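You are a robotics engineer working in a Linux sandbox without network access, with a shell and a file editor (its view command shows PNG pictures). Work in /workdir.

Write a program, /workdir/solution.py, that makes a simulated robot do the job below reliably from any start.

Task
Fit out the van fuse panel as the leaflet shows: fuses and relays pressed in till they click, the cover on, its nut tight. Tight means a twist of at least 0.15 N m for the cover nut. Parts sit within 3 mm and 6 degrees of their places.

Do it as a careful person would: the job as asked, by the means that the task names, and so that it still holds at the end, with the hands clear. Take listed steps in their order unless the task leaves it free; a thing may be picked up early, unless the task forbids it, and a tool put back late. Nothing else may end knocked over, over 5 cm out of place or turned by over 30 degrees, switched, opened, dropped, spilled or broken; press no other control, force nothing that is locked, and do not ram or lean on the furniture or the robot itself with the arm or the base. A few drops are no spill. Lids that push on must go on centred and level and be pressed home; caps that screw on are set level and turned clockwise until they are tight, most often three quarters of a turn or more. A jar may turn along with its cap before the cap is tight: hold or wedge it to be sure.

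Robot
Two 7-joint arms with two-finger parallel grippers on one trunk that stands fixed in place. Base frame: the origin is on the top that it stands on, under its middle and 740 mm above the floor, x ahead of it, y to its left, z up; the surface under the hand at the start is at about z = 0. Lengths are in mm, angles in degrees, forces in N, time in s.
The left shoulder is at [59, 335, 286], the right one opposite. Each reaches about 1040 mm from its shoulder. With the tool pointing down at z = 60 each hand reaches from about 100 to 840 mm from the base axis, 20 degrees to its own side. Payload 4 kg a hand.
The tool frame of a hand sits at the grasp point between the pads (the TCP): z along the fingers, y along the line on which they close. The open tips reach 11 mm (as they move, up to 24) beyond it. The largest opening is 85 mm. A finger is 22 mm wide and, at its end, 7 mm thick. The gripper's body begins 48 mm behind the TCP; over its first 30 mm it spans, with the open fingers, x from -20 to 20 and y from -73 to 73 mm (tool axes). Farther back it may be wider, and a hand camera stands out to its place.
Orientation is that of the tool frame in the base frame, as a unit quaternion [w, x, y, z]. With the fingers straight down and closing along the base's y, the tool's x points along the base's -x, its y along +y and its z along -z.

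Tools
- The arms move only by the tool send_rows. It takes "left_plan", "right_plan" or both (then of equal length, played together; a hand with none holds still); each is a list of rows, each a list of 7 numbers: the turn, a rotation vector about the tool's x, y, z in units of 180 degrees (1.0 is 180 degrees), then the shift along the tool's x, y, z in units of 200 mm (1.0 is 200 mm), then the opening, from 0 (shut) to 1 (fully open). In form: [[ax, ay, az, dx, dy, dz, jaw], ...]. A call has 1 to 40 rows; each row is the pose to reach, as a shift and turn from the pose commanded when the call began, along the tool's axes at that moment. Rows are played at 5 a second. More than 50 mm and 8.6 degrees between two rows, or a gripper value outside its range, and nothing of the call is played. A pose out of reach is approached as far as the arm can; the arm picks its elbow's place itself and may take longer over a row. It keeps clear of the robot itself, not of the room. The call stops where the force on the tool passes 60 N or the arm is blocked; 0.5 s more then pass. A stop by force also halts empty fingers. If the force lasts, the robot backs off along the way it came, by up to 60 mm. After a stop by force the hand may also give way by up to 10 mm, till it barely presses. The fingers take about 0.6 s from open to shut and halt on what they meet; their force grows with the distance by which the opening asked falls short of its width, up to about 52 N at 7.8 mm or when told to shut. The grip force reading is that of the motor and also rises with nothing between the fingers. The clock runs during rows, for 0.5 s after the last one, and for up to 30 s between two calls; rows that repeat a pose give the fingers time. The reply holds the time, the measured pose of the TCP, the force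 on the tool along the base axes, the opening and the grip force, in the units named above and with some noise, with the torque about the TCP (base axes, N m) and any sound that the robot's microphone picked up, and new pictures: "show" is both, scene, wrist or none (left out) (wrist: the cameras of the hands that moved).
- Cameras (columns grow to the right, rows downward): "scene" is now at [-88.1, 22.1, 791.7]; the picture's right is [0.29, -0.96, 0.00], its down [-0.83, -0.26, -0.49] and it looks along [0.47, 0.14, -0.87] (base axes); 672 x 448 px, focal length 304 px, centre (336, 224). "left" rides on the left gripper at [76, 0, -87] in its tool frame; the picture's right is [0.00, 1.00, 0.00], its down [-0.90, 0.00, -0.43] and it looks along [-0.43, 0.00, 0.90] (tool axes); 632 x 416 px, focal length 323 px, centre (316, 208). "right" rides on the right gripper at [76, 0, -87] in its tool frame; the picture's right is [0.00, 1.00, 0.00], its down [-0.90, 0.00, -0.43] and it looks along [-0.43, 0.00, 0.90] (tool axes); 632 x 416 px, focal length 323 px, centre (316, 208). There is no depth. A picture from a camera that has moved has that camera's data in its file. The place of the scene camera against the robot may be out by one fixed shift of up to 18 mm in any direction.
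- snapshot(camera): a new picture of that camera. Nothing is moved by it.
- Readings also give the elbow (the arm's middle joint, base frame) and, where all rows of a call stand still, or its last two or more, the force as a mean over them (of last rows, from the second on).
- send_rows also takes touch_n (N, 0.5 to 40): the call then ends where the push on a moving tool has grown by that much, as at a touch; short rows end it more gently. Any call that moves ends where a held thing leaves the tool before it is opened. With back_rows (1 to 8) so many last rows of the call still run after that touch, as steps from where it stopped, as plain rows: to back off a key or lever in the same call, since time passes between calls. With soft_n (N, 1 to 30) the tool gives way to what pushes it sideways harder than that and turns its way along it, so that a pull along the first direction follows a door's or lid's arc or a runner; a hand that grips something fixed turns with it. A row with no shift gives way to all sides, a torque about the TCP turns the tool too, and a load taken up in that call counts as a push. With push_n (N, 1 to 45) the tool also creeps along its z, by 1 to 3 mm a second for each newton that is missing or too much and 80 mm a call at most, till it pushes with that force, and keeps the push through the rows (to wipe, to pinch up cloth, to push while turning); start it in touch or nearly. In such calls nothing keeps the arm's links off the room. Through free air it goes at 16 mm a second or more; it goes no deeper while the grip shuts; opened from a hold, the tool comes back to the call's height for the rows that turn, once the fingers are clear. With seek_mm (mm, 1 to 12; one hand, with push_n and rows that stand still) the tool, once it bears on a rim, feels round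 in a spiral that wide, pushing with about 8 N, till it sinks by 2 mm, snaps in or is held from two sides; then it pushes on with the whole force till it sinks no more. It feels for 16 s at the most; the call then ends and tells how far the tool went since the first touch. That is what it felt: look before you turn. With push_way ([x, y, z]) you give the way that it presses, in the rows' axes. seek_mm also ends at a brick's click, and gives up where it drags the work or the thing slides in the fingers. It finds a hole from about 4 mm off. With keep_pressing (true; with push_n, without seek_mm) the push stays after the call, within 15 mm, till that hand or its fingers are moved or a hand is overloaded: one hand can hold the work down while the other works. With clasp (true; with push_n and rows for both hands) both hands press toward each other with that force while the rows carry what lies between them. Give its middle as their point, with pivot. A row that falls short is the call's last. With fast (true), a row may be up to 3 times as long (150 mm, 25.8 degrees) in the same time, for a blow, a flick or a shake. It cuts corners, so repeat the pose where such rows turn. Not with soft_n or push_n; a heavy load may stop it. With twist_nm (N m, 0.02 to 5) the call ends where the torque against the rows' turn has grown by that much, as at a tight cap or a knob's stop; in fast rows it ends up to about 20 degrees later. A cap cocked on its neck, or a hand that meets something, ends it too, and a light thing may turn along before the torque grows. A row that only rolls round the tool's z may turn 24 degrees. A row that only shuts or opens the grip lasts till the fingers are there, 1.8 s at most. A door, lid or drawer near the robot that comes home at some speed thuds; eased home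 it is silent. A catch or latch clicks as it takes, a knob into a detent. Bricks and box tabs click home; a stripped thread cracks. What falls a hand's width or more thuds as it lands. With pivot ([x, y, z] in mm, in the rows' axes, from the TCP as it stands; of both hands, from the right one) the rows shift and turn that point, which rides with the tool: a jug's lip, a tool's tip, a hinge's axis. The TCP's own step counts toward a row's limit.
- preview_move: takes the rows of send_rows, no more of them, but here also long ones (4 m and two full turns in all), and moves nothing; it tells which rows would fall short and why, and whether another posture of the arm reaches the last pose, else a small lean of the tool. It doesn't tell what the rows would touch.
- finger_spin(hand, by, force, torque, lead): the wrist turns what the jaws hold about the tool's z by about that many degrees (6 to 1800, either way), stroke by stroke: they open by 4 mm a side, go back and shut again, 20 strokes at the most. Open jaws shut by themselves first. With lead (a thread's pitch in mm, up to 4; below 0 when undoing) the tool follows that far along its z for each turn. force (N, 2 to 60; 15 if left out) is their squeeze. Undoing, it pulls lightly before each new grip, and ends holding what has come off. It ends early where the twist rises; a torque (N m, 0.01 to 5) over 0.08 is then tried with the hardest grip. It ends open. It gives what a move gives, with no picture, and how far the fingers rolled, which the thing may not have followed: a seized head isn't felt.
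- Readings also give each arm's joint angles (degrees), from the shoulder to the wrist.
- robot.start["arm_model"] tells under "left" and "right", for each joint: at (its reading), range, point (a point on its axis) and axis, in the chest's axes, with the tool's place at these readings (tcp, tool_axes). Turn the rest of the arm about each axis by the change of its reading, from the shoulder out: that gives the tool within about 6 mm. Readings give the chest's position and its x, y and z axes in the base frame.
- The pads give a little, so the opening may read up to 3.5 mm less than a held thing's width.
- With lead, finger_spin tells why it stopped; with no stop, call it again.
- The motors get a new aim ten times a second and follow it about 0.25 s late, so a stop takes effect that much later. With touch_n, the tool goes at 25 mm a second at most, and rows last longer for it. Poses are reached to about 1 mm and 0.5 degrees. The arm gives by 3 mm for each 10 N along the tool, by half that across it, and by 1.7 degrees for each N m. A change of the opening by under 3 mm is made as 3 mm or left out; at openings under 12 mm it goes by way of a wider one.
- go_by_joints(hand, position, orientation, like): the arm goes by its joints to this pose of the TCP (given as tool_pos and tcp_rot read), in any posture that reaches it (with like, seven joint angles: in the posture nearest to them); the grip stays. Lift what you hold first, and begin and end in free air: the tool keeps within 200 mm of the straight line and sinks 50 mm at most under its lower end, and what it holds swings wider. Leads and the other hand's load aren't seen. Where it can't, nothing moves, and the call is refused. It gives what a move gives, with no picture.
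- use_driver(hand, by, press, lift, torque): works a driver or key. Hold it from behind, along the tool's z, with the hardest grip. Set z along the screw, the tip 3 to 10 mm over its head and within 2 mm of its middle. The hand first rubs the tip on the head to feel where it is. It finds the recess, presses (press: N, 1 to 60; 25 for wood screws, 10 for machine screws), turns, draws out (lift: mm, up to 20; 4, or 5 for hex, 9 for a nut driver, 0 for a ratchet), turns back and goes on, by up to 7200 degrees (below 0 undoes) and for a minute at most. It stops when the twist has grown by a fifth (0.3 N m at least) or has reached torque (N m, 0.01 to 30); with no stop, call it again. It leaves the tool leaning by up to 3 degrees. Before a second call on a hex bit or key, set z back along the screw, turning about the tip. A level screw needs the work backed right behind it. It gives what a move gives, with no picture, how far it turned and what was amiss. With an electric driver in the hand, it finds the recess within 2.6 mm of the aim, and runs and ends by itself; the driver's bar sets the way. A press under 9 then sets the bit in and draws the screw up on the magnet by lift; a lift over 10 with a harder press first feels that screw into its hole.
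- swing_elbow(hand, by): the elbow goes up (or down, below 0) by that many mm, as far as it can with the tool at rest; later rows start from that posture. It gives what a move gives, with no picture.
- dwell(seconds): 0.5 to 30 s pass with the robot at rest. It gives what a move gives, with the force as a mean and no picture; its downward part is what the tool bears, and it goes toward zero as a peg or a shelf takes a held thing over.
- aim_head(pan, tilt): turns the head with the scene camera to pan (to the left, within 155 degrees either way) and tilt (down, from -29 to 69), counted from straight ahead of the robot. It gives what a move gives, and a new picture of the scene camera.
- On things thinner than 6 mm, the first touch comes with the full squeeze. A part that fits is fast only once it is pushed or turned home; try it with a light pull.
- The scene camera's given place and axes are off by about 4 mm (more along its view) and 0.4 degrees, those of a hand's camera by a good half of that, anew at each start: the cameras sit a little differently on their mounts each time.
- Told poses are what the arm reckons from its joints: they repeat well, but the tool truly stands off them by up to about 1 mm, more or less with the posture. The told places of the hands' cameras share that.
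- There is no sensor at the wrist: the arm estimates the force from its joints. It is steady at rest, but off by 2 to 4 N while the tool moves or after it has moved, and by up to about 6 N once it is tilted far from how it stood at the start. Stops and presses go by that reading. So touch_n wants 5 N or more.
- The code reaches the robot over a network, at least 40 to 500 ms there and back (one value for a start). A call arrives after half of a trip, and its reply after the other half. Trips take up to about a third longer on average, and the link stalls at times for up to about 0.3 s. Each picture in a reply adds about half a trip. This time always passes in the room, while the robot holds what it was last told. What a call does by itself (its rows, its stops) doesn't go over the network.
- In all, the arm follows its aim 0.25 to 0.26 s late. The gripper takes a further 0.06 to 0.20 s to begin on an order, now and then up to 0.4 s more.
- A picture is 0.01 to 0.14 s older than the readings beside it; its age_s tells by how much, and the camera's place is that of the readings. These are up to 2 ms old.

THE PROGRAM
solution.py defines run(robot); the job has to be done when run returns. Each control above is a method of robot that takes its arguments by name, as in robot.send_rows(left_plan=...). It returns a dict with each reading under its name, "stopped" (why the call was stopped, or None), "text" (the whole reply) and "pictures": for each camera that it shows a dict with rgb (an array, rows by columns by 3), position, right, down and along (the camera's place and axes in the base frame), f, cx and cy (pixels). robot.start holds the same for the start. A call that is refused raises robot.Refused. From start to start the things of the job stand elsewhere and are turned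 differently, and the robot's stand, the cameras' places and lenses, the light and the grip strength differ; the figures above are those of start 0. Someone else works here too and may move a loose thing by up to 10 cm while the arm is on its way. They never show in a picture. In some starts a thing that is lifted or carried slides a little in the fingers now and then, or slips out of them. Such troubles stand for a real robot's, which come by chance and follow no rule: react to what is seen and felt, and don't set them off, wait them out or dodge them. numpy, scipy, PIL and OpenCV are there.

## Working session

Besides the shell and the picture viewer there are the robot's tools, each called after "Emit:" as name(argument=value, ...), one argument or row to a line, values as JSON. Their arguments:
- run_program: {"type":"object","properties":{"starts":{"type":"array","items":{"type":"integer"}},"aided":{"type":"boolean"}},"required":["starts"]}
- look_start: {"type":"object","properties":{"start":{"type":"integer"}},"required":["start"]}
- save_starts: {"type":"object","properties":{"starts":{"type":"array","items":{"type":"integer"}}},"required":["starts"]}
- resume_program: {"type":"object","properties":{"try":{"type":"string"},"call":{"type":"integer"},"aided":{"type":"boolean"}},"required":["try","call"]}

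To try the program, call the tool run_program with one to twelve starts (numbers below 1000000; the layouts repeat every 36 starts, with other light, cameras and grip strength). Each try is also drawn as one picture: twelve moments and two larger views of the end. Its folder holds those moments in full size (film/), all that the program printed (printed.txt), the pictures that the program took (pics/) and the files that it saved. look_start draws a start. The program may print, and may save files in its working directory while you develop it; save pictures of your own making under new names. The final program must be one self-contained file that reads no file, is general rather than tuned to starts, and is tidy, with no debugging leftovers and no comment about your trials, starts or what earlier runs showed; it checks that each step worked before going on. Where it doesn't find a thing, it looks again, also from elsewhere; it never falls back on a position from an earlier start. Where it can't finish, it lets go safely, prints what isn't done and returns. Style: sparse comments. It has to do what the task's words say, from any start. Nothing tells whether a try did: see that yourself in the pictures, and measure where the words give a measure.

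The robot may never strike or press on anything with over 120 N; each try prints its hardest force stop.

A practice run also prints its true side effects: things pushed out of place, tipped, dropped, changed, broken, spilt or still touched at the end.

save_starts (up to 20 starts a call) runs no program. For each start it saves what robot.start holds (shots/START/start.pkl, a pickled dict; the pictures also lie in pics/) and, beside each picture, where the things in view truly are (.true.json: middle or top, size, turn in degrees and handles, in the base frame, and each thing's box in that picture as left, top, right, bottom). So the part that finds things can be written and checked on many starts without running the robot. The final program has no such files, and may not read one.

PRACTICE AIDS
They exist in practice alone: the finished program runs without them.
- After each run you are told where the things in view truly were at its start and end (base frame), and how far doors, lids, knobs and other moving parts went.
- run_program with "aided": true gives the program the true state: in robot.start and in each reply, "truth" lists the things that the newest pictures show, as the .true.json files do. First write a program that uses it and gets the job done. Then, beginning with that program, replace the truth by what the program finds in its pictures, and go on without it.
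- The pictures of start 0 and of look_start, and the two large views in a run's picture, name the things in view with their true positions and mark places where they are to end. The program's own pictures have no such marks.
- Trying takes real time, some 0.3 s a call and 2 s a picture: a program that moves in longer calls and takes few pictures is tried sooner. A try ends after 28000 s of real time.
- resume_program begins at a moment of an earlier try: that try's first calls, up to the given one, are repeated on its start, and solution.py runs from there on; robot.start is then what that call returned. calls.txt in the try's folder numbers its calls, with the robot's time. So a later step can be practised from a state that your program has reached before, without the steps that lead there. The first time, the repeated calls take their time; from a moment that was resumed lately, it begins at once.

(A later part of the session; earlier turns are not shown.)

```bash
cd /workdir; ls; ls dev dev/src dev/exp; wc -l dev/src/*.py; cat dev/src/10_base.py dev/src/20_see.py
```

```text
dev
pics
runs
shots
solution.py
start0
view
dev:
c1.py
c2.py
c3.py
c4.py
c5.py
c6.py
c7.py
c8.py
data.py
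dl.py
exp
fix3.pkl
fix3b.pkl
m1.py
m2.py
m3.py
mk.sh
mock.py
mont.py
rect.py
show.py
src
x1.py
x2.py
x3.py
x4.py
x5.py
x6.py
xlib.py

dev/exp:
common.py
e1.py
e2.py
e3.py
e4.py
e5.py
e6.py
e7.py

dev/src:
10_base.py
20_see.py
30_models.py
40_room.py
50_drive.py
60_scene.py
70_reach.py
80_job.py
  166 dev/src/10_base.py
  312 dev/src/20_see.py
  157 dev/src/30_models.py
  165 dev/src/40_room.py
  100 dev/src/50_drive.py
  225 dev/src/60_scene.py
  133 dev/src/70_reach.py
  371 dev/src/80_job.py
 1629 total
import collections
import copy
import functools
import itertools
import re

import cv2
import numpy as np
from scipy import ndimage
from scipy.spatial.distance import cdist
from scipy.spatial.transform import Rotation

X, Y, Z = np.eye(3)
HANDS = ("left", "right")


def turn(axis, degrees):
    return Rotation.from_rotvec(unit(axis) * np.radians(degrees)).as_matrix()


def unit(v):
    v = np.asarray(v, float)
    return v / np.maximum(np.linalg.norm(v, axis=-1, keepdims=True), 1e-12)


def norm(v):
    return np.linalg.norm(v, axis=-1)


class Pose:
    """A rigid frame. `a * b` chains two frames, `a(points)` maps points out of a."""

    def __init__(self, p=(0, 0, 0), R=np.eye(3)):
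        self.p, self.R = np.array(p, float), np.array(R, float)

    def __mul__(self, other):
        return Pose(self(other.p), self.R @ other.R)

    def __call__(self, points):
        return np.asarray(points, float) @ self.R.T + self.p

    @property
    def inv(self):
        return Pose(-self.R.T @ self.p, self.R.T)

    @property
    def rotvec(self):
        return Rotation.from_matrix(self.R).as_rotvec()

    def shifted(self, by):
        return Pose(self.p + by, self.R)

    def back(self, by):
        return self.shifted(-by * self.R[:, 2])

    def nudged(self, step):
        """Shift by step[:3] and turn by step[3:] about the frame's own origin, in outer axes."""
        return Pose(self.p + step[:3], Rotation.from_rotvec(step[3:]).as_matrix() @ self.R)

    def apart(self, other):
        return norm(self.p - other.p), np.degrees(norm((self.inv * other).rotvec))


def frame(p, z, y):
    z = unit(z)
    x = unit(np.cross(y, z))
    return Pose(p, np.column_stack([x, np.cross(z, x), z]))


def flat(x, y, yaw, z=0.0):
    return Pose((x, y, z), turn(Z, yaw))


def yaw_of(v):
    return np.degrees(np.arctan2(v[1], v[0]))


def grid(*axes):
    return np.stack(np.meshgrid(*axes, indexing="ij"), -1).reshape(-1, len(axes))


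class Chain:
    """Kinematics of one arm, for many postures at once."""

    def __init__(self, start, hand):
        model = start["arm_model"][hand]
        chest = Pose(start["chest position"], np.transpose(start["chest axes"]))
        self.limits = np.array(model["range"], float)
        self.points, self.axes = chest(model["point"]), unit(np.array(model["axis"]) @ chest.R.T)
        tool = chest * Pose(model["tcp"], Rotation.from_matrix(np.transpose(model["tool_axes"])).as_matrix())
        R, t = self.links(-np.array([model["at"]]))
        self.home = Pose(t[0, 6], R[0, 6]) * tool
        self.points = np.einsum("kij,kj->ki", R[0], self.points) + t[0]
        self.axes = np.einsum("kij,kj->ki", R[0], self.axes)

    def links(self, Q):
        K = np.cross(np.eye(3), self.axes[:, None])
        a = np.radians(Q)[..., None, None]
        R = np.eye(3) + np.sin(a) * K + (1 - np.cos(a)) * (K @ K)
        t = self.points - np.einsum("nkij,kj->nki", R, self.points)
        for k in range(1, 7):
            t[:, k] = np.einsum("nij,nj->ni", R[:, k - 1], t[:, k]) + t[:, k - 1]
            R[:, k] = R[:, k - 1] @ R[:, k]
        return R, t

    def tools(self, Q):
        R, t = self.links(Q)
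        return R[:, 6] @ self.home.p + t[:, 6], R[:, 6] @ self.home.R

    def tool(self, q):
        p, R = self.tools(np.array([q], float))
        return Pose(p[0], R[0])

    def settle(self, Q, p, rot, steps=5):
        """The nearest postures that put the tool at p, rot, and which of them get there within the limits."""
        Q = np.array(Q, float)
        for step in range(steps + 1):
            R, t = self.links(Q)
            tcp = R[:, 6] @ self.home.p + t[:, 6]
            off = rot @ (R[:, 6] @ self.home.R).transpose(0, 2, 1)
            error = np.hstack([p - tcp, 200 * Rotation.from_matrix(off).as_rotvec()])
            if step == steps:
                break
            axes = np.einsum("nkij,kj->nki", R, self.axes)
            arms = tcp[:, None] - np.einsum("nkij,kj->nki", R, self.points) - t
            J = np.concatenate([np.cross(axes, arms), 200 * axes], 2)
            move = np.degrees(J @ np.linalg.solve(J.transpose(0, 2, 1) @ J + 20 * np.eye(6), error[..., None]))[..., 0]
            Q += move * np.minimum(1, 25 / np.maximum(np.abs(move).max(1, keepdims=True), 1e-9))
        return Q, (norm(error) < 0.5) & (self.slack(Q) > 0)

    def slack(self, Q):
        return np.minimum(Q - self.limits[:, 0], self.limits[:, 1] - Q).min(-1) - 3

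    def postures(self, poses, swivels=np.arange(-88, 89, 22)):
        """Joint angles that reach the poses, and the index of the pose that each one reaches."""
        p, rot = np.array([a.p for a in poses]), np.array([a.R for a in poses])
        shoulder, elbow, wrist = self.points[[1, 3, 5]]
        upper, fore = elbow[2] - shoulder[2], wrist[2] - elbow[2]
        reach = p - (self.home.p[2] - wrist[2]) * rot[:, :, 2] - shoulder
        near = np.flatnonzero((norm(reach) > 235) & (norm(reach) < upper + fore - 8))
        if not len(near):
            return np.zeros((0, 7)), near
        index, swivel, flip, twist = grid(near, swivels, (1, -1), (1, -1)).T
        way, span = unit(reach[index]), norm(reach[index])[:, None]
        side = unit(np.cross(Z, way))
        swivel = np.radians(swivel)[:, None]
        out = np.cos(swivel) * np.cross(way, side) + np.sin(swivel) * side
        along = (upper ** 2 - fore ** 2 + span ** 2) / (2 * span)
        up = unit(along * way + np.sqrt(upper ** 2 - along ** 2) * out)
        on = unit(span * way - upper * up)
        hinge = unit(np.cross(up, on))
        first = np.stack([np.cross(hinge, up), hinge, up], -1)
        second = np.stack([np.cross(hinge, on), hinge, on], -1)
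        last = second.transpose(0, 2, 1) @ rot[index] @ self.home.R.T

        def euler(M, sign):
            return [np.arctan2(sign * M[:, 1, 2], sign * M[:, 0, 2]), sign * np.arccos(np.clip(M[:, 2, 2], -1, 1)),
                    np.arctan2(sign * M[:, 2, 1], -sign * M[:, 2, 0])]

        Q = np.degrees(np.column_stack(euler(first, flip) + [np.arccos((up * on).sum(1))] + euler(last, twist)))
        Q *= np.sign(self.axes.sum(1))
        keep = self.slack(Q) > -4
        if not keep.any():
            return Q[keep], index[keep]
        Q, good = self.settle(Q[keep], p[index[keep]], rot[index[keep]], 3)
        return Q[good], index[keep][good]


class Box:
    def __init__(self, low, high):
        low, high = np.array(low, float), np.array(high, float)
        self.middle, self.half = (low + high) / 2, np.abs(high - low) / 2

    def corners(self, grow=0.0):
        return self.middle + (self.half + grow) * grid((-1, 1), (-1, 1), (-1, 1))

    def skin(self, step):
        points = grid(*[np.linspace(-1, 1, int(np.ceil(2 * h / step)) + 1) for h in self.half])
        return self.middle + self.half * points[np.abs(points).max(1) == 1]

    def edges(self):
        for k, s, t in itertools.product(range(3), (-1, 1), (-1, 1)):
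            a, b, c = np.roll(np.eye(3), -k, 0)
            middle = self.middle + self.half * (s * b + t * c)
            yield middle - self.half * a, middle + self.half * a, s * b, t * c

    def spots(self, paint, step, normals=(X, Y, Z, -X, -Y, -Z)):
        """Patches of the faces: middle, normal, area and paint."""
        for normal in normals:
            counts = np.where(normal, 1, np.maximum(1, np.round(2 * self.half / step))).astype(int)
            area = np.prod(np.where(normal, 1, 2 * self.half / counts))
            for cell in grid(*[(2 * np.arange(n) + 1) / n - 1 for n in counts]):
                yield self.middle + self.half * (cell + normal), normal, area, paint

    def blocks(self, eye, points, grow=0.0):
        """Whether the box cuts the lines from the eye to the points."""
        enter, leave = 0.0, 1.0
        for k in range(3):
            way = points[..., k] - eye[..., k]
            way = np.where(np.abs(way) < 1e-9, 1e-9, way)
            middle, half = (self.middle[k] - eye[..., k]) / way, (self.half[k] + grow) / np.abs(way)
            enter, leave = np.maximum(enter, middle - half), np.minimum(leave, middle + half)
        return enter < leave


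def rectangle(x0, x1, y0, y1, z):
    ring = np.array([(x0, y0, z), (x1, y0, z), (x1, y1, z), (x0, y1, z)], float)
    return [(a, b, Z, Z) for a, b in zip(ring, np.roll(ring, -1, 0))]


def circle(radius, z, sides=24):
    angles = np.linspace(0, 2 * np.pi, sides + 1)
    ring = np.column_stack([radius * np.cos(angles), radius * np.sin(angles), np.full(sides + 1, z)])
    return [(a, b, Z, unit((a + b) * (1, 1, 0))) for a, b in zip(ring, ring[1:])]


class Outline:
    """Points along a thing's edges, each with the two faces that meet there, and the boxes that hide them."""

    def __init__(self, edges, solids, step):
        self.solids = solids
        rows = []
        for a, b, one, other in edges:
            count = max(1, int(norm(b - a) / step))
            for s in (np.arange(count) + 0.5) / count:
                rows.append((a + s * (b - a), unit(b - a), one, other))
        self.points, self.along, self.one, self.other = np.array(rows, float).transpose(1, 0, 2)

    def visible(self, eye):
        """Which points the eye sees, and which of all lie on the silhouette."""
        sight = unit(eye - self.points)
        one, other = (sight * self.one).sum(1), (sight * self.other).sum(1)
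        rim = np.minimum(one, other) < 0.02
        seen = (np.maximum(one, other) > 0.02) & (rim | (np.minimum(one, other) > 0.2))
        for solid in self.solids:
            seen &= ~solid.blocks(eye, self.points + 0.3 * sight, -0.05)
        return seen, rim


class Coat:
    """Patches of a thing's surface with their paints, and the box that may hide them."""

    def __init__(self, spots, core, blur):
        points, normals, areas, paints = zip(*spots)
        self.points, self.normals, self.areas = np.array(points), np.array(normals), np.array(areas)
        self.paints = {paint: np.flatnonzero(np.array(paints) == paint) for paint in sorted(set(paints))}
        self.own = np.array([not paint.startswith("not ") for paint in paints])
        self.core, self.blur = core, blur


# Colours are taken relative to the table's. Hue range and least saturation of the strong ones:
TABLE_TINT = np.array([0.83, 1, 0.82], np.float32)
HUES = {"red": (-14, 13, 0.33), "orange": (13, 32, 0.48), "yellow": (33, 60, 0.53), "green": (102, 150, 0.33),
        "blue": (198, 240, 0.33), "tan": (20, 48, 0.25)}


def ramp(value, zero, width):
    return np.clip((value - zero) / width, -1, 1)


def band(value, low, high, width):
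    return np.minimum(ramp(value, low, width), ramp(value, high, -width))


class Lens:
    """What is learnt of a camera: the correction to its told pose, and how the table looks in it."""

    def __init__(self):
        self.fix, self.table = Pose(), 80 * TABLE_TINT


class View:
    """One picture. `screens` and `fingers` are posed boxes, `balls` spheres, that show the robot itself."""

    def __init__(self, picture, lens):
        self.rgb = np.asarray(picture["rgb"], np.float32)
        axes = np.column_stack([picture["right"], picture["down"], picture["along"]])
        self.told = Pose(picture["position"], Rotation.from_matrix(axes).as_matrix())
        self.lens, self.screens, self.fingers, self.balls = lens, [], [], np.zeros((0, 4))
        self.f, self.centre = picture["f"], np.array([picture["cx"], picture["cy"]]) - 0.5
        self.size = np.array(self.rgb.shape[1::-1])
        self.tone = cv2.GaussianBlur(np.sqrt(self.rgb + 8), (0, 0), 0.7)
        smooth = cv2.blur(self.rgb, (5, 5)) + 2
        red, blue = np.log(smooth[..., 0] / smooth[..., 1]), np.log(smooth[..., 2] / smooth[..., 1])
        plain = (red > -0.4) & (red < -0.08) & (blue > -0.38) & (blue < -0.04) & (smooth[..., 1] > 35)
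        plain = ndimage.minimum_filter(plain, 9)
        if plain.mean() > 0.02:
            lens.table = np.median(self.rgb[plain], 0)
        self.colour = cv2.GaussianBlur(self.rgb, (0, 0), 0.6) / lens.table * TABLE_TINT + 0.02
        self.mask()

    @property
    def pose(self):
        return self.told * self.lens.fix

    def pixels(self, local):
        return self.centre + self.f * local[..., :2] / np.maximum(local[..., 2:], 1)

    def project(self, points):
        return self.pixels(self.pose.inv(points))

    def scale(self, points):
        """Pixels per mm."""
        return self.f / norm(points - self.pose.p)

    def inside(self, uv, border=3):
        return ((uv > border) & (uv < self.size - 1 - border)).all(-1)

    def on_plane(self, uv, z):
        uv = (np.asarray(uv, float) - self.centre) / self.f
        way = np.concatenate([uv, np.ones_like(uv[..., :1])], -1) @ self.pose.R.T
        return self.pose.p + way * (z - self.pose.p[2]) / np.minimum(way[..., 2:], -1e-3)

    def mask(self, screens=(), fingers=True):
        """From now on, leave out the pixels that show the robot or these screens."""
        screens = self.screens + self.fingers * fingers + list(screens)
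        hulls = [pose(box.corners(grow)) for pose, boxes, grow in screens for box in boxes]
        hulls += [ball[:3] + ball[3] * BALL for ball in self.balls]
        self.open, self.maps, camera = np.ones(self.rgb.shape[:2], np.uint8), {}, self.pose.inv
        for hull in hulls:
            local = camera(hull)
            if local[:, 2].max() > 20:
                local[:, 2] = np.maximum(local[:, 2], 20)
                cv2.fillConvexPoly(self.open, cv2.convexHull(np.round(self.pixels(local)).astype(np.int32)), 0)

    def sees(self, points):
        local = self.pose.inv(points)
        uv = self.pixels(local)
        return (local[..., 2] > 30) & self.inside(uv) & (sample(self.open, uv) > 0)

    def clarity(self, model, pose):
        """Pixels per mm on a thing, less for what is hidden of it."""
        return self.scale(pose.p) * self.sees(pose(model.coat.points[model.coat.own])).mean() ** 2

    def paint(self, name, blur=0.0):
        """For each pixel, from -1 to 1, whether it has that paint; 0 where nothing can be told."""
        blur = 0 if blur < 0.6 else round(2 * np.log2(blur)) / 2 + 1
        if (name, blur) not in self.maps:
            self.maps[name, blur] = cv2.GaussianBlur(self.paint(name), (0, 0), 2 ** (blur - 1)) if blur \
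                else (self.likeness(name) * self.open).astype(np.float32)
        return self.maps[name, blur]

    def likeness(self, name):
        if name.startswith("not "):
            return -np.maximum(self.likeness(name[4:]), 0)
        hue, saturation, bright = cv2.split(cv2.cvtColor(self.colour, cv2.COLOR_RGB2HSV))
        if name in HUES:
            low, high, least = HUES[name]
            least *= 0.8 if self.told.p[2] > 600 else 1  # from afar, small things blur into the table
            hued = band((hue + 60) % 360 - 60, low, high, 3)
            return np.minimum.reduce([hued, ramp(saturation, least, 0.07), ramp(bright, 0.25, 0.1)])
        red, blue = np.log(self.colour[..., 0] / self.colour[..., 1]), np.log(self.colour[..., 2] / self.colour[..., 1])
        grey = np.minimum(band(red, -0.09, 0.15, 0.04), band(blue, -0.25, 0.25, 0.06))
        if name == "grey":
            return np.minimum(grey, np.clip(bright - 0.3, 0.15, 1))
        if name == "paper":
            return np.minimum.reduce([band(red, -0.08, 0.2, 0.04), band(blue, -0.45, 0.1, 0.06), np.clip(bright - 0.2, 0, 1)])
        if name == "light":
            return np.minimum(grey, ramp(bright, 0.95, 0.2))
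        if name == "dark":
            return np.minimum(ramp(red, -0.1, 0.04), ramp(bright, 0.95, -0.15))
        table = np.minimum.reduce([band(red, -0.32, -0.1, 0.04), band(blue, -0.36, -0.06, 0.04), ramp(bright, 0.4, 0.1)])
        if name == "table":
            return table
        # Clear plastic looks paler and bluer than the table round it.
        haze = cv2.GaussianBlur(blue + 0.5 * np.log(bright), (0, 0), 1)
        size = tuple(self.size // 8)
        weight = cv2.resize(((table > 0) & (self.open > 0)).astype(np.float32), size, interpolation=cv2.INTER_AREA) > 0.99
        level, small = 0.0, cv2.resize(haze, size, interpolation=cv2.INTER_AREA)
        keep = weight
        for _ in range(3):
            level = cv2.GaussianBlur(small * keep, (0, 0), 7) / (cv2.GaussianBlur(np.float32(keep), (0, 0), 7) + 1e-9)
            keep = weight & (small < level + 0.04)
        level = cv2.resize(level, tuple(self.size))
        return np.minimum.reduce([ramp(haze - level, 0.055, 0.04), band(red, -0.32, -0.02, 0.03), ramp(blue, 0.2, -0.05)])

    def agreement(self, coat, colour, p, R):
        """For each pose, how many pixels speak for the coat there less those against it, and how many it covers."""
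        camera = self.pose
        p, R = (p - camera.p) @ camera.R, camera.R.T @ R
        eye = -np.einsum("nji,nj->ni", R, p)[:, None]
        local = coat.points @ R.transpose(0, 2, 1) + p[:, None]
        facing = np.maximum(((eye - coat.points) * coat.normals).sum(2), 0)
        weight = coat.areas * facing * self.f ** 2 / norm(local) ** 3 * (local[..., 2] > 30)
        if coat.core is not None:
            weight *= ~coat.core.blocks(eye, coat.points, -0.2)
        uv = self.pixels(local)
        blur = coat.blur * self.f / np.median(norm(p))
        votes = sum((weight[:, index] * sample(self.paint(colour if paint == "own" else paint, blur), uv[:, index])).sum(1)
                    for paint, index in coat.paints.items())
        return votes, (weight * sample(self.open, uv)) @ coat.own

    def match(self, outline, local, reach):
        """Seek the outline's edges in the picture, across themselves; `local` is its pose in the camera's frame."""
        seen, rim = outline.visible(local.inv.p)
        uv = self.pixels(local(outline.points))
        index = np.flatnonzero(seen & self.inside(uv, reach + 2) & (sample(self.open, uv) > 0))
        uv = uv[index]
        along = unit(self.pixels(local(outline.points[index] + 0.1 * outline.along[index])) - uv)
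        across = along[:, ::-1] * (1, -1)
        steps = np.arange(-reach - 1, reach + 1.01, 0.5)
        lines = uv[:, None] + steps[:, None] * across[:, None]
        profile = sum(sample(self.tone, lines + s * along[:, None]) for s in (-1, 0, 1)) / 3
        slope = norm(profile[:, 2:] - profile[:, :-2])
        before, here, after = slope[:, :-2], slope[:, 1:-1], slope[:, 2:]
        merit = np.sqrt(here) * (here >= before) * (here >= after) * np.exp(-0.7 * (steps[2:-2] / reach) ** 2)
        best = np.arange(len(index)), merit.argmax(1)
        a, b, c = before[best], here[best], after[best]
        offset = steps[2:-2][best[1]] + 0.25 * np.clip((c - a) / np.maximum(2 * b - a - c, 1e-6), -1, 1)
        weight = np.clip((b - 0.08) / 0.4, 0, 1) * (merit[best] > 0) * np.where(rim[index], 1, 0.6)
        return index, across, (uv * across).sum(1) + offset, weight


BALL = 1.06 * unit(np.delete(grid(*[(-1, 0, 1)] * 3), 13, 0))


def sample(image, uv):
    spots = np.clip(uv.reshape(-1, 2), -9, 9999).astype(np.float32)
    count = len(spots)
    spots = np.vstack([spots, np.zeros((512 - count % 512, 2), np.float32)]).reshape(-1, 512, 2)
    values = cv2.remap(image, spots, None, cv2.INTER_LINEAR)
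    return values.reshape(-1, *image.shape[2:])[:count].reshape(uv.shape[:-1] + image.shape[2:])


def align(sights, place, spread, reaches=(6, 4, 3, 2, 2)):
    """Move outlines onto the edges in pictures.

    sights: (outline, view) pairs. place(x) gives their poses in the cameras' frames; x starts at zero and is
    expected within `spread`. Returns x and the share of the edge points that were found in place.
    """
    spread = np.asarray(spread, float)
    x, share = np.zeros(len(spread)), 0.0
    for reach in reaches:
        found = [view.match(outline, local, reach) for (outline, view), local in zip(sights, place(x))]
        weight = np.concatenate([m[3] for m in found])
        if len(weight) < 8:
            return x, 0.0

        def misfit(x):
            return np.concatenate([(view.pixels(local(outline.points[m[0]])) * m[1]).sum(1) - m[2]
                                   for (outline, view), local, m in zip(sights, place(x), found)])

        error = misfit(x)
        J = np.column_stack([(misfit(x + d) - error) * 1e3 for d in np.diag(spread) / 1e3])
        step = np.zeros(len(x))
        for scale in reach * np.array([0.6, 0.4, 0.3, 0.25]):
            w = weight / (1 + ((error + J @ step) / scale) ** 2) ** 2
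            step = -np.linalg.solve((J.T * w) @ J + np.eye(len(x)), (J.T * w) @ error + x / spread)
        x = x + step * spread
        share = np.mean(np.minimum(2 * weight, 1) * (np.abs(error + J @ step) < 1))
    return x, share


def freedoms(shifts, turns, mm, degrees):
    """The ways in which a pose may vary, each with its usual size."""
    return np.array([np.r_[mm * np.array(v), 0, 0, 0] for v in shifts]
                    + [np.r_[0, 0, 0, np.radians(degrees) * np.array(v)] for v in turns])


def climb(views, coat, colour, pose, ways, rounds=7):
    """The pose nearby where the coat agrees best with the pictures, its votes, and the area that it covers."""
    rng = np.random.default_rng(0)
    for k in range(rounds):
        steps = rng.normal(size=(14 * len(ways), len(ways))) @ ways * 0.65 ** k
        steps[0] = 0
        p, R = pose.p + steps[:, :3], Rotation.from_rotvec(steps[:, 3:]).as_matrix() @ pose.R
        votes, area = np.sum([view.agreement(coat, colour, p, R) for view in views], 0)
        best = votes.argmax()
        pose = Pose(p[best], R[best])
    return pose, votes[best], area[best]


def snap(views, outline, pose, ways, reaches=(4, 3, 2, 2)):
    """The pose nearby where the outline lies on the pictures' edges, and the share of it that does."""
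    cameras = [view.pose.inv for view in views]
    x, share = align([(outline, view) for view in views], lambda x: [c * pose.nudged(x @ ways) for c in cameras],
                     np.ones(len(ways)), reaches)
    return pose.nudged(x @ ways), share
```

```bash
cd /workdir; cat dev/src/30_models.py dev/src/40_room.py
```

```text
class Model:
    """A kind of thing: the boxes that it fills, its look, and the ways in which it can rest (which axis is up)."""

    def __init__(self, boxes, coat, outline=None, rests=(Z,), turns=range(0, 180, 10)):
        self.boxes, self.body, self.coat, self.outline = boxes, boxes[0], coat, outline
        self.corners = np.vstack([box.corners() for box in boxes])
        low, high = self.corners.min(0), self.corners.max(0)
        half = (high - low) / 2
        count = int(np.ceil(half[0] / half[1]))
        self.balls = np.array([(*((low + high) / 2 + x * X), norm(half / (count, 1, 1)))
                               for x in half[0] * (np.arange(1, 2 * count) / count - 1)])
        self.rests = [[turn(Z, yaw) @ frame((0, 0, 0), up, np.roll(up, -1)).R.T for yaw in turns] for up in rests]


def plug_model(thick, wide, tall, pin_rows, pin_span, pin_length, pin_paint):
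    """A fuse or relay, from its body's middle: z runs from the pins to the head, x across the pins' flat side."""
    half = np.array([thick, wide, tall]) / 2
    body = Box(-half, half)
    pins = [Box((x - 0.4, s * pin_span[0], -half[2] - pin_length), (x + 0.4, s * pin_span[1], -half[2]))
            for x in pin_rows for s in (-1, 1)]
    spots = list(body.spots("own", 5.5)) + [spot for pin in pins for spot in pin.spots(pin_paint, 4, (X, -X))]
    edges = list(body.edges()) + [e for pin in pins for e in pin.edges() if norm(e[1] - e[0]) > 2 and e[0][2] < -half[2]]
    reach = pin_rows[-1] + 0.4, pin_span[1], -half[2]
    boxes = [body, Box((-reach[0], -reach[1], reach[2] - pin_length), reach)]
    return Model(boxes, Coat(spots, body, 1.6), Outline(edges, [body] + pins, 1.5), (X, Y, -Z, Z), range(0, 360, 15))


# The panel's frame: on the table under the stud, x away from the terminals, y away from the label.
BOARD_TOP, LEDGE, POCKET_FLOOR, BLOCK_TOP, STUD_TOP = 12.0, 26.0, 30.0, 34.0, 78.0
FUSE_SLOTS, RELAY_SLOTS = (-72, -48, -24, 24, 48, 72), (-112, 112)


def panel_model():
    board, skirt = Box((-190, -70, 0), (170, 60, BOARD_TOP)), Box((-141.8, -29.7, BOARD_TOP), (141.8, 29.7, LEDGE))
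    block = Box((-136.4, -24.5, LEDGE), (136.4, 24.5, BLOCK_TOP))
    stud, terminals = Box((-3, -3, BLOCK_TOP), (3, 3, STUD_TOP)), Box((-178, -25, BOARD_TOP), (-142, 25, 32))
    edges = rectangle(-136.4, 136.4, -24.5, 24.5, BLOCK_TOP) + list(skirt.edges())
    edges += rectangle(-189.8, 169.8, -69.8, 59.8, BOARD_TOP - 0.6) + rectangle(-135.2, 135.2, -62.2, -33.9, BOARD_TOP)
    for x in FUSE_SLOTS:
        edges += rectangle(x - 5.1, x + 5.1, -15, 15, BLOCK_TOP)
    for x in RELAY_SLOTS:
        edges += rectangle(x - 14.65, x + 14.65, -14.65, 14.65, BLOCK_TOP)
        for slit in (x - 8, x + 8):
            edges += rectangle(slit - 1.3, slit + 1.3, -11.2, 11.2, POCKET_FLOOR)
    rims = [Box((-136.4, s * 15, LEDGE), (136.4, s * 24.5, BLOCK_TOP)) for s in (-1, 1)]
    solids = [Box((-136.4, -24.5, LEDGE), (136.4, 24.5, POCKET_FLOOR)), skirt, stud, terminals] + rims
    faces = [("dark", -136, 136, -24, 24, BLOCK_TOP), ("light", -135, 135, -62, -34, BOARD_TOP),
             ("tan", -142, 142, 30, 60, BOARD_TOP), ("tan", 142, 170, -70, 60, BOARD_TOP),
             ("tan", -190, -142, -70, -25, BOARD_TOP), ("tan", -190, -142, 25, 60, BOARD_TOP)]
    spots = [spot for paint, x0, x1, y0, y1, z in faces for spot in Box((x0, y0, 0), (x1, y1, z)).spots(paint, 20, (Z,))]
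    coat = Coat(spots, Box((-138, -26, 0), (138, 26, BLOCK_TOP)), 5)
    return Model([board, skirt, block, stud, terminals], coat, Outline(edges, solids, 3), turns=range(0, 360, 10))


def slab_model(length, width, height, paint, edges=None):
    box = Box((-length / 2, -width / 2, 0), (length / 2, width / 2, height))
    verge = [Box((-length / 2, s * (width / 2 + 3), 0), (length / 2, s * (width / 2 + 18), 0)) for s in (-1, 1)]
    spots = list(box.spots(paint, 17, (X, Y, Z, -X, -Y))) + [s for v in verge for s in v.spots("not " + paint, 24, (Z,))]
    return Model([box], Coat(spots, box, 5), Outline(edges or list(box.edges()), [box], 4))


def nut_model():
    spots, edges = [], []
    for s in (-1, 1):
        edges += [(a, b, s * Z, side) for a, b, _, side in circle(12.15, 7 * s)]
        edges += [(a, b, s * Z, s * Z) for a, b, _, _ in circle(3.3, 7 * s, 10)]
        spots += [(a, s * Z, 25, "own") for a, *_ in circle(10, 7 * s, 12) + circle(5.6, 7 * s, 6)]
        spots += [(a, unit(a * (1, 1, 0)), 34, "own") for a, *_ in circle(12.2, 3.5 * s, 16)]
        spots += [(7 * s * Z, s * Z, 60, "not yellow")]
    slices = [Box((-a, -b, -7), (a, b, 7)) for a, b in ((12.2, 3), (10.6, 7), (7, 10.6), (3, 12.2))]
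    model = Model(slices, Coat(spots, None, 1.4), Outline(edges, [], 1.5), (Z, X), range(0, 180, 20))
    model.body = Box((-12.2, -12.2, -7), (12.2, 12.2, 7))
    return model


def leaflet_model():
    """A sheet that leans back on a prop; x runs along its foot, and it faces -y."""
    half, foot, ridge, top = 210, 96, 38, 265
    up = np.array([0, foot + ridge, top])
    normal = unit(np.cross(X, up))

    def patches(xs, shares, area, paint):
        return [(x * X - foot * Y + share * up, normal, area, paint) for x, share in grid(xs, shares)]

    xs, shares = np.linspace(-190, 190, 10), np.linspace(0.06, 0.94, 7)
    spots = patches(xs, shares, 1800, "paper") + patches((-228, 228), shares, 3000, "not paper")
    spots += patches(xs, [1.06], 3000, "not paper") + [((x, -foot - 16, 0), Z, 3000, "not paper") for x in xs]
    steps = [Box((-half, -foot + (foot + ridge) * h, top * h), (half, foot - (foot - ridge) * h, top * (h + 0.1)))
             for h in np.arange(10) / 10]
    return Model(steps, Coat(spots, None, 10), turns=range(0, 360, 10))


PANEL, NUT, LEAFLET = panel_model(), nut_model(), leaflet_model()
FUSE = plug_model(8.9, 29.1, 21.3, (0,), (4.45, 12.5), 12.7, "grey")
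RELAY = plug_model(28, 28, 25, (-8, 8), (3.9, 10.3), 11, "yellow")
COVER = slab_model(280, 56, 36, "clear",
                   rectangle(-140, 140, -28, 28, 36) + [(a, b, Z, Z) for a, b, _, _ in circle(3.6, 36, 16)] * 3)
FUSE_HOLDER, RELAY_HOLDER = slab_model(250, 50, 16, "light"), slab_model(110, 50, 16, "light")
FUSE_HOLDER.boxes.append(Box((-5, -15, 16), (5, 15, 38)))  # the spare fuse

# The hand, in its tool frame.
DOWN = np.diag([-1.0, 1, -1])
MOUNT = Pose((75.65, 0, -86.9), np.column_stack([Y, turn(Y, -25.45) @ -X, turn(Y, -25.45) @ Z]))
FULL_OPEN = 85.2
GIVE = 0.3  # mm per N along the tool


def tip_reach(opening):
    return -32.6 + np.sqrt(57.15 ** 2 - (opening / 2 - 5.8) ** 2)


def hand_boxes(opening):
    half, tip = opening / 2, tip_reach(opening)
    boxes = []
    for s in (-1, 1):
        boxes += [Box((-11, s * half, tip - 37.5), (11, s * (half + 7.5), tip)),
                  Box((-11, s * half, tip - 37.5), (11, s * (half + 13.5), tip - 5.5)),
                  Box((-19.5, s * half, tip - 54), (19.5, s * (half + 19), tip - 37)),
                  Box((-14, s * half, tip - 56), (14, s * (half + 33), tip - 41)),
                  Box((-19.5, s * half / 3, tip - 72), (19.5, s * min(half + 45, 75), tip - 54))]
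    return boxes + [Box((-20, -64 - half / 4, -92), (20, 64 + half / 4, -48)), Box((-57, -19, -132), (-30, 19, -80)),
                    Box((-39, -39, -150), (39, 39, -86))]


WRIST_BALLS = np.array([(0, 0, -110, 44), (0, 0, -150, 43), (0, 0, -195, 42), (0, 0, -240, 42), (-42, 0, -105, 33),
                        (80, 0, -97, 23), (52, 0, -113, 14), (52, -30, -157, 22), (52, 0, -157, 22), (52, 30, -157, 22)], float)


def hand_balls(opening):
    half, tip = opening / 2, tip_reach(opening)
    balls = [(0, 0, -72, 38)]
    for s in (-1, 1):
        balls += [(0, s * (half + 5), tip - 8, 13), (0, s * (half + 7), tip - 26, 15), (0, s * (half + 16), tip - 49, 22),
                  (0, s * (44 + half / 4), -68, 26)]
    return np.vstack([WRIST_BALLS, balls])


@functools.cache
def hand_skin(opening):
    return np.vstack([box.skin(5 if box.middle[2] > -20 else 9) for box in hand_boxes(opening)])


def pads_outline(opening):
    half, tip, edges = opening / 2, tip_reach(opening), []
    for s in (-1, 1):
        lines = [((-11, 0, -23), (-11, 0, -5)), ((-6, 0, 0), (6, 0, 0)), ((11, 1.3, -35), (11, 1.3, -5)),
                 ((11, 6.5, -35), (11, 6.5, -5)), ((11, 2, -36), (11, 6, -36)), ((10, 2, -1), (10, 5.5, -1))]
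        edges += [(*((np.array(end) + (0, half, tip)) * (1, s, 1) for end in line), unit(X - Z), unit(Z - X))
                  for line in lines]
    return Outline(edges, [], 1)


# Joint, share of the way to the next joint, and radius of the balls that fill an arm.
ARM_BALLS = [(0, 0.2, 50), (0, 0.6, 52), (1, 0, 64), (1, 0.3, 54), (1, 0.6, 48), (2, 0, 48), (2, 0.35, 48),
             (2, 0.7, 54), (3, 0, 63), (3, 0.3, 52), (3, 0.55, 44), (3, 0.8, 42), (4, 0, 42), (4, 0.5, 46), (5, 0, 52)]


class Failed(Exception):
    """A step didn't work out; it may be tried again."""


class Stuck(Exception):
    """The job can't go on."""


class Thing:
    """`sharp` is the pixels per mm of the picture that its pose comes from, `fit` how well it matched there."""

    def __init__(self, name, model, pose, sharp=0.0, fit=0.0):
        self.name, self.model, self.pose, self.sharp, self.fit = name, model, pose, sharp, fit
        self.fitted = False

    def blocks(self):
        return [(self.pose * Pose(box.middle), box.half, 0) for box in self.model.boxes]

    def screen(self, grow):
        return self.pose, self.model.boxes, grow


def rod(a, b, radius):
    a, b = np.array(a, float), np.array(b, float)
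    return frame((a + b) / 2, b - a, Y), np.array([0, 0, norm(b - a) / 2]), radius


TRUNK = [rod((0, 0, 0), (0, 0, 35), 48), rod((-3, 0, 100), (-160, 0, 755), 24), rod((-150, 0, 790), (-105, 0, 795), 70),
         (Pose((-33, 0, 88)), np.array([105, 28, 13]), 1)]


class Room:
    """Rounded boxes that the arms must keep off, and the table."""

    def __init__(self, blocks):
        self.p, self.R = np.array([b[0].p for b in blocks]), np.array([b[0].R for b in blocks])
        self.half, self.round = np.array([b[1] for b in blocks], float), np.array([b[2] for b in blocks], float)
        self.extent = np.einsum("bij,bj->bi", np.abs(self.R), self.half) + self.round[:, None]

    def gap(self, points, horizon=100):
        """Distance from each point to the nearest box, up to the horizon."""
        spots = points.reshape(-1, 3)
        gap = np.full(len(spots), float(horizon))
        x, y, z = np.ascontiguousarray(spots.T)
        for p, R, half, radius, extent in zip(self.p, self.R, self.half, self.round, self.extent + horizon):
            near = np.flatnonzero((z < p[2] + extent[2]) & (np.abs(x - p[0]) < extent[0]) & (np.abs(y - p[1]) < extent[1]))
            if len(near):
                out = np.abs((spots[near] - p) @ R) - half
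                gap[near] = np.minimum(gap[near], norm(np.maximum(out, 0)) + np.minimum(out.max(1), 0) - radius)
        return gap.reshape(points.shape[:-1])


def ball_gap(a, b):
    """Least distance between two sets of balls (x, y, z, radius), for each set along the leading axes."""
    square = (a[..., :3] ** 2).sum(-1)[..., None] + (b[..., :3] ** 2).sum(-1)[..., None, :] \
        - 2 * a[..., :3] @ np.swapaxes(b[..., :3], -1, -2)
    return (np.sqrt(np.maximum(square, 0)) - a[..., None, 3] - b[..., None, :, 3]).min((-1, -2))


class Arm:
    """`aim` is the pose commanded; `held` is the thing in the hand, and `grip` its pose in the tool's frame."""

    def __init__(self, start, name):
        self.name, self.chain, self.lens = name, Chain(start, name), Lens()
        points = self.chain.points
        self.ball_links = [k for k, _, _ in ARM_BALLS]
        self.ball_homes = np.array([(*(points[k] + s * (points[k + 1] - points[k])), r) for k, s, r in ARM_BALLS])
        self.foot = rod(points[0] * (1, 1, 0), points[0], 53)
        self.held, self.grip = None, None
        self.read(start)
        self.aim, self.jaw = self.pose, min(self.width, FULL_OPEN)

    def read(self, reply):
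        w, *v = reply[self.name + "_tcp_rot"]
        self.pose = Pose(reply[self.name + "_tool_pos"], Rotation.from_quat([*v, w]).as_matrix())
        self.q, self.width = np.array(reply[self.name + "_joint angles"], float), reply[self.name + "_width"]
        self.force = np.array(reply[self.name + "_wrist_force"], float)
        if self.held:
            self.held.pose = self.pose * self.grip

    def balls(self, Q, opening=None, load=None):
        """The arm's balls, from the shoulder out, then the hand's and those of what it carries."""
        R, t = self.chain.links(np.atleast_2d(Q))
        hand = hand_balls(self.width if opening is None else opening)
        if load is not None:
            hand = np.vstack([hand, load])
        homes = np.vstack([self.ball_homes[:, :3], self.chain.home(hand[:, :3])])
        links = self.ball_links + [6] * len(hand)
        centres = np.einsum("nkij,kj->nki", R[:, links], homes) + t[:, links]
        radii = np.broadcast_to(np.r_[self.ball_homes[:, 3], hand[:, 3]][:, None], (*centres.shape[:2], 1))
        return np.concatenate([centres, radii], 2)

    def load(self):
        return None if self.held is None else placed(self.held.model.balls, self.grip)


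def placed(balls, pose):
    return np.column_stack([pose(balls[:, :3]), balls[:, 3]])


ARM_END = len(ARM_BALLS)
WRIST_END = ARM_END + len(WRIST_BALLS)


def posture_gap(arm, Q, room, other, opening=None, load=None, fingers=True):
    """Clearance of postures from the room, the table, the other arm's balls and the arm's own lower links."""
    balls = arm.balls(Q, opening, load)
    if not fingers:
        balls = balls[:, :WRIST_END]
    moving = balls[:, 3:]
    gap = (np.minimum(room.gap(moving[..., :3]), moving[..., 2]) - moving[..., 3]).min(1)
    gap = np.minimum(gap, ball_gap(balls[:, ARM_END - 1:], balls[:, :6]))
    return np.minimum(gap, ball_gap(balls[:, 2:], other)) if other is not None else gap


def find_path(chain, start, goal, gap, margin, rng, tries=250):
    """Joint waypoints from start to goal along which gap(Q) keeps the margin, or what it has at the ends."""
    ends = np.array([start, goal])
    end_gaps = gap(ends)

    def free(a, b):
        Q = np.linspace(a, b, int(np.abs(a - b)[:4].sum() / 2 + np.abs(a - b)[4:].sum() / 6) + 2)
        eased = end_gaps - 1 + 0.5 * np.abs(Q[:, None] - ends).max(2)
        return Q, gap(Q) >= np.minimum(margin, eased.min(1))

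    def grow(tree, parents, target):
        nearest = int(norm((np.array(tree) - target) * (1, 1, 1, 1, 0.5, 0.5, 0.2)).argmin())
        Q, good = free(tree[nearest], target)
        count = len(Q) if good.all() else int(good.argmin()) - 2
        if count < 3 and not good.all():
            return None
        tree.append(Q[count - 1])
        parents.append(nearest)
        return good.all()

    def branch(tree, parents):
        index, nodes = len(tree) - 1, []
        while index is not None:
            nodes.append(tree[index])
            index = parents[index]
        return nodes

    if free(start, goal)[1].all():
        return [start, goal]
    sides, path = [([start], [None]), ([goal], [None])], None
    for k in range(tries):
        one, other = sides[k % 2], sides[1 - k % 2]
        target = start + rng.random() * (goal - start) + rng.normal(size=7) * (12 + 70 * k / tries)
        target = np.clip(target, chain.limits[:, 0] + 5, chain.limits[:, 1] - 5)
        if grow(*one, target) is not None and grow(*other, one[0][-1]):
            path = branch(*sides[0])[::-1] + branch(*sides[1])[1:]
            break
    for _ in range(40 if path else 0):
        (i, s), (j, t) = [divmod(v, 1) for v in np.sort(rng.random(2)) * (len(path) - 1)]
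        i, j = int(i), int(j)
        a, b = path[i] + s * (path[i + 1] - path[i]), path[j] + t * (path[j + 1] - path[j])
        if j > i and free(a, b)[1].all():
            path = path[:i + 1] + [a, b] + path[j + 1:]
    kept = [0]
    while path and kept[-1] < len(path) - 1:
        i = kept[-1]
        kept.append(next((j for j in range(len(path) - 1, i + 1, -1) if free(path[i], path[j])[1].all()), i + 1))
    return path and [path[i] for i in kept]
```

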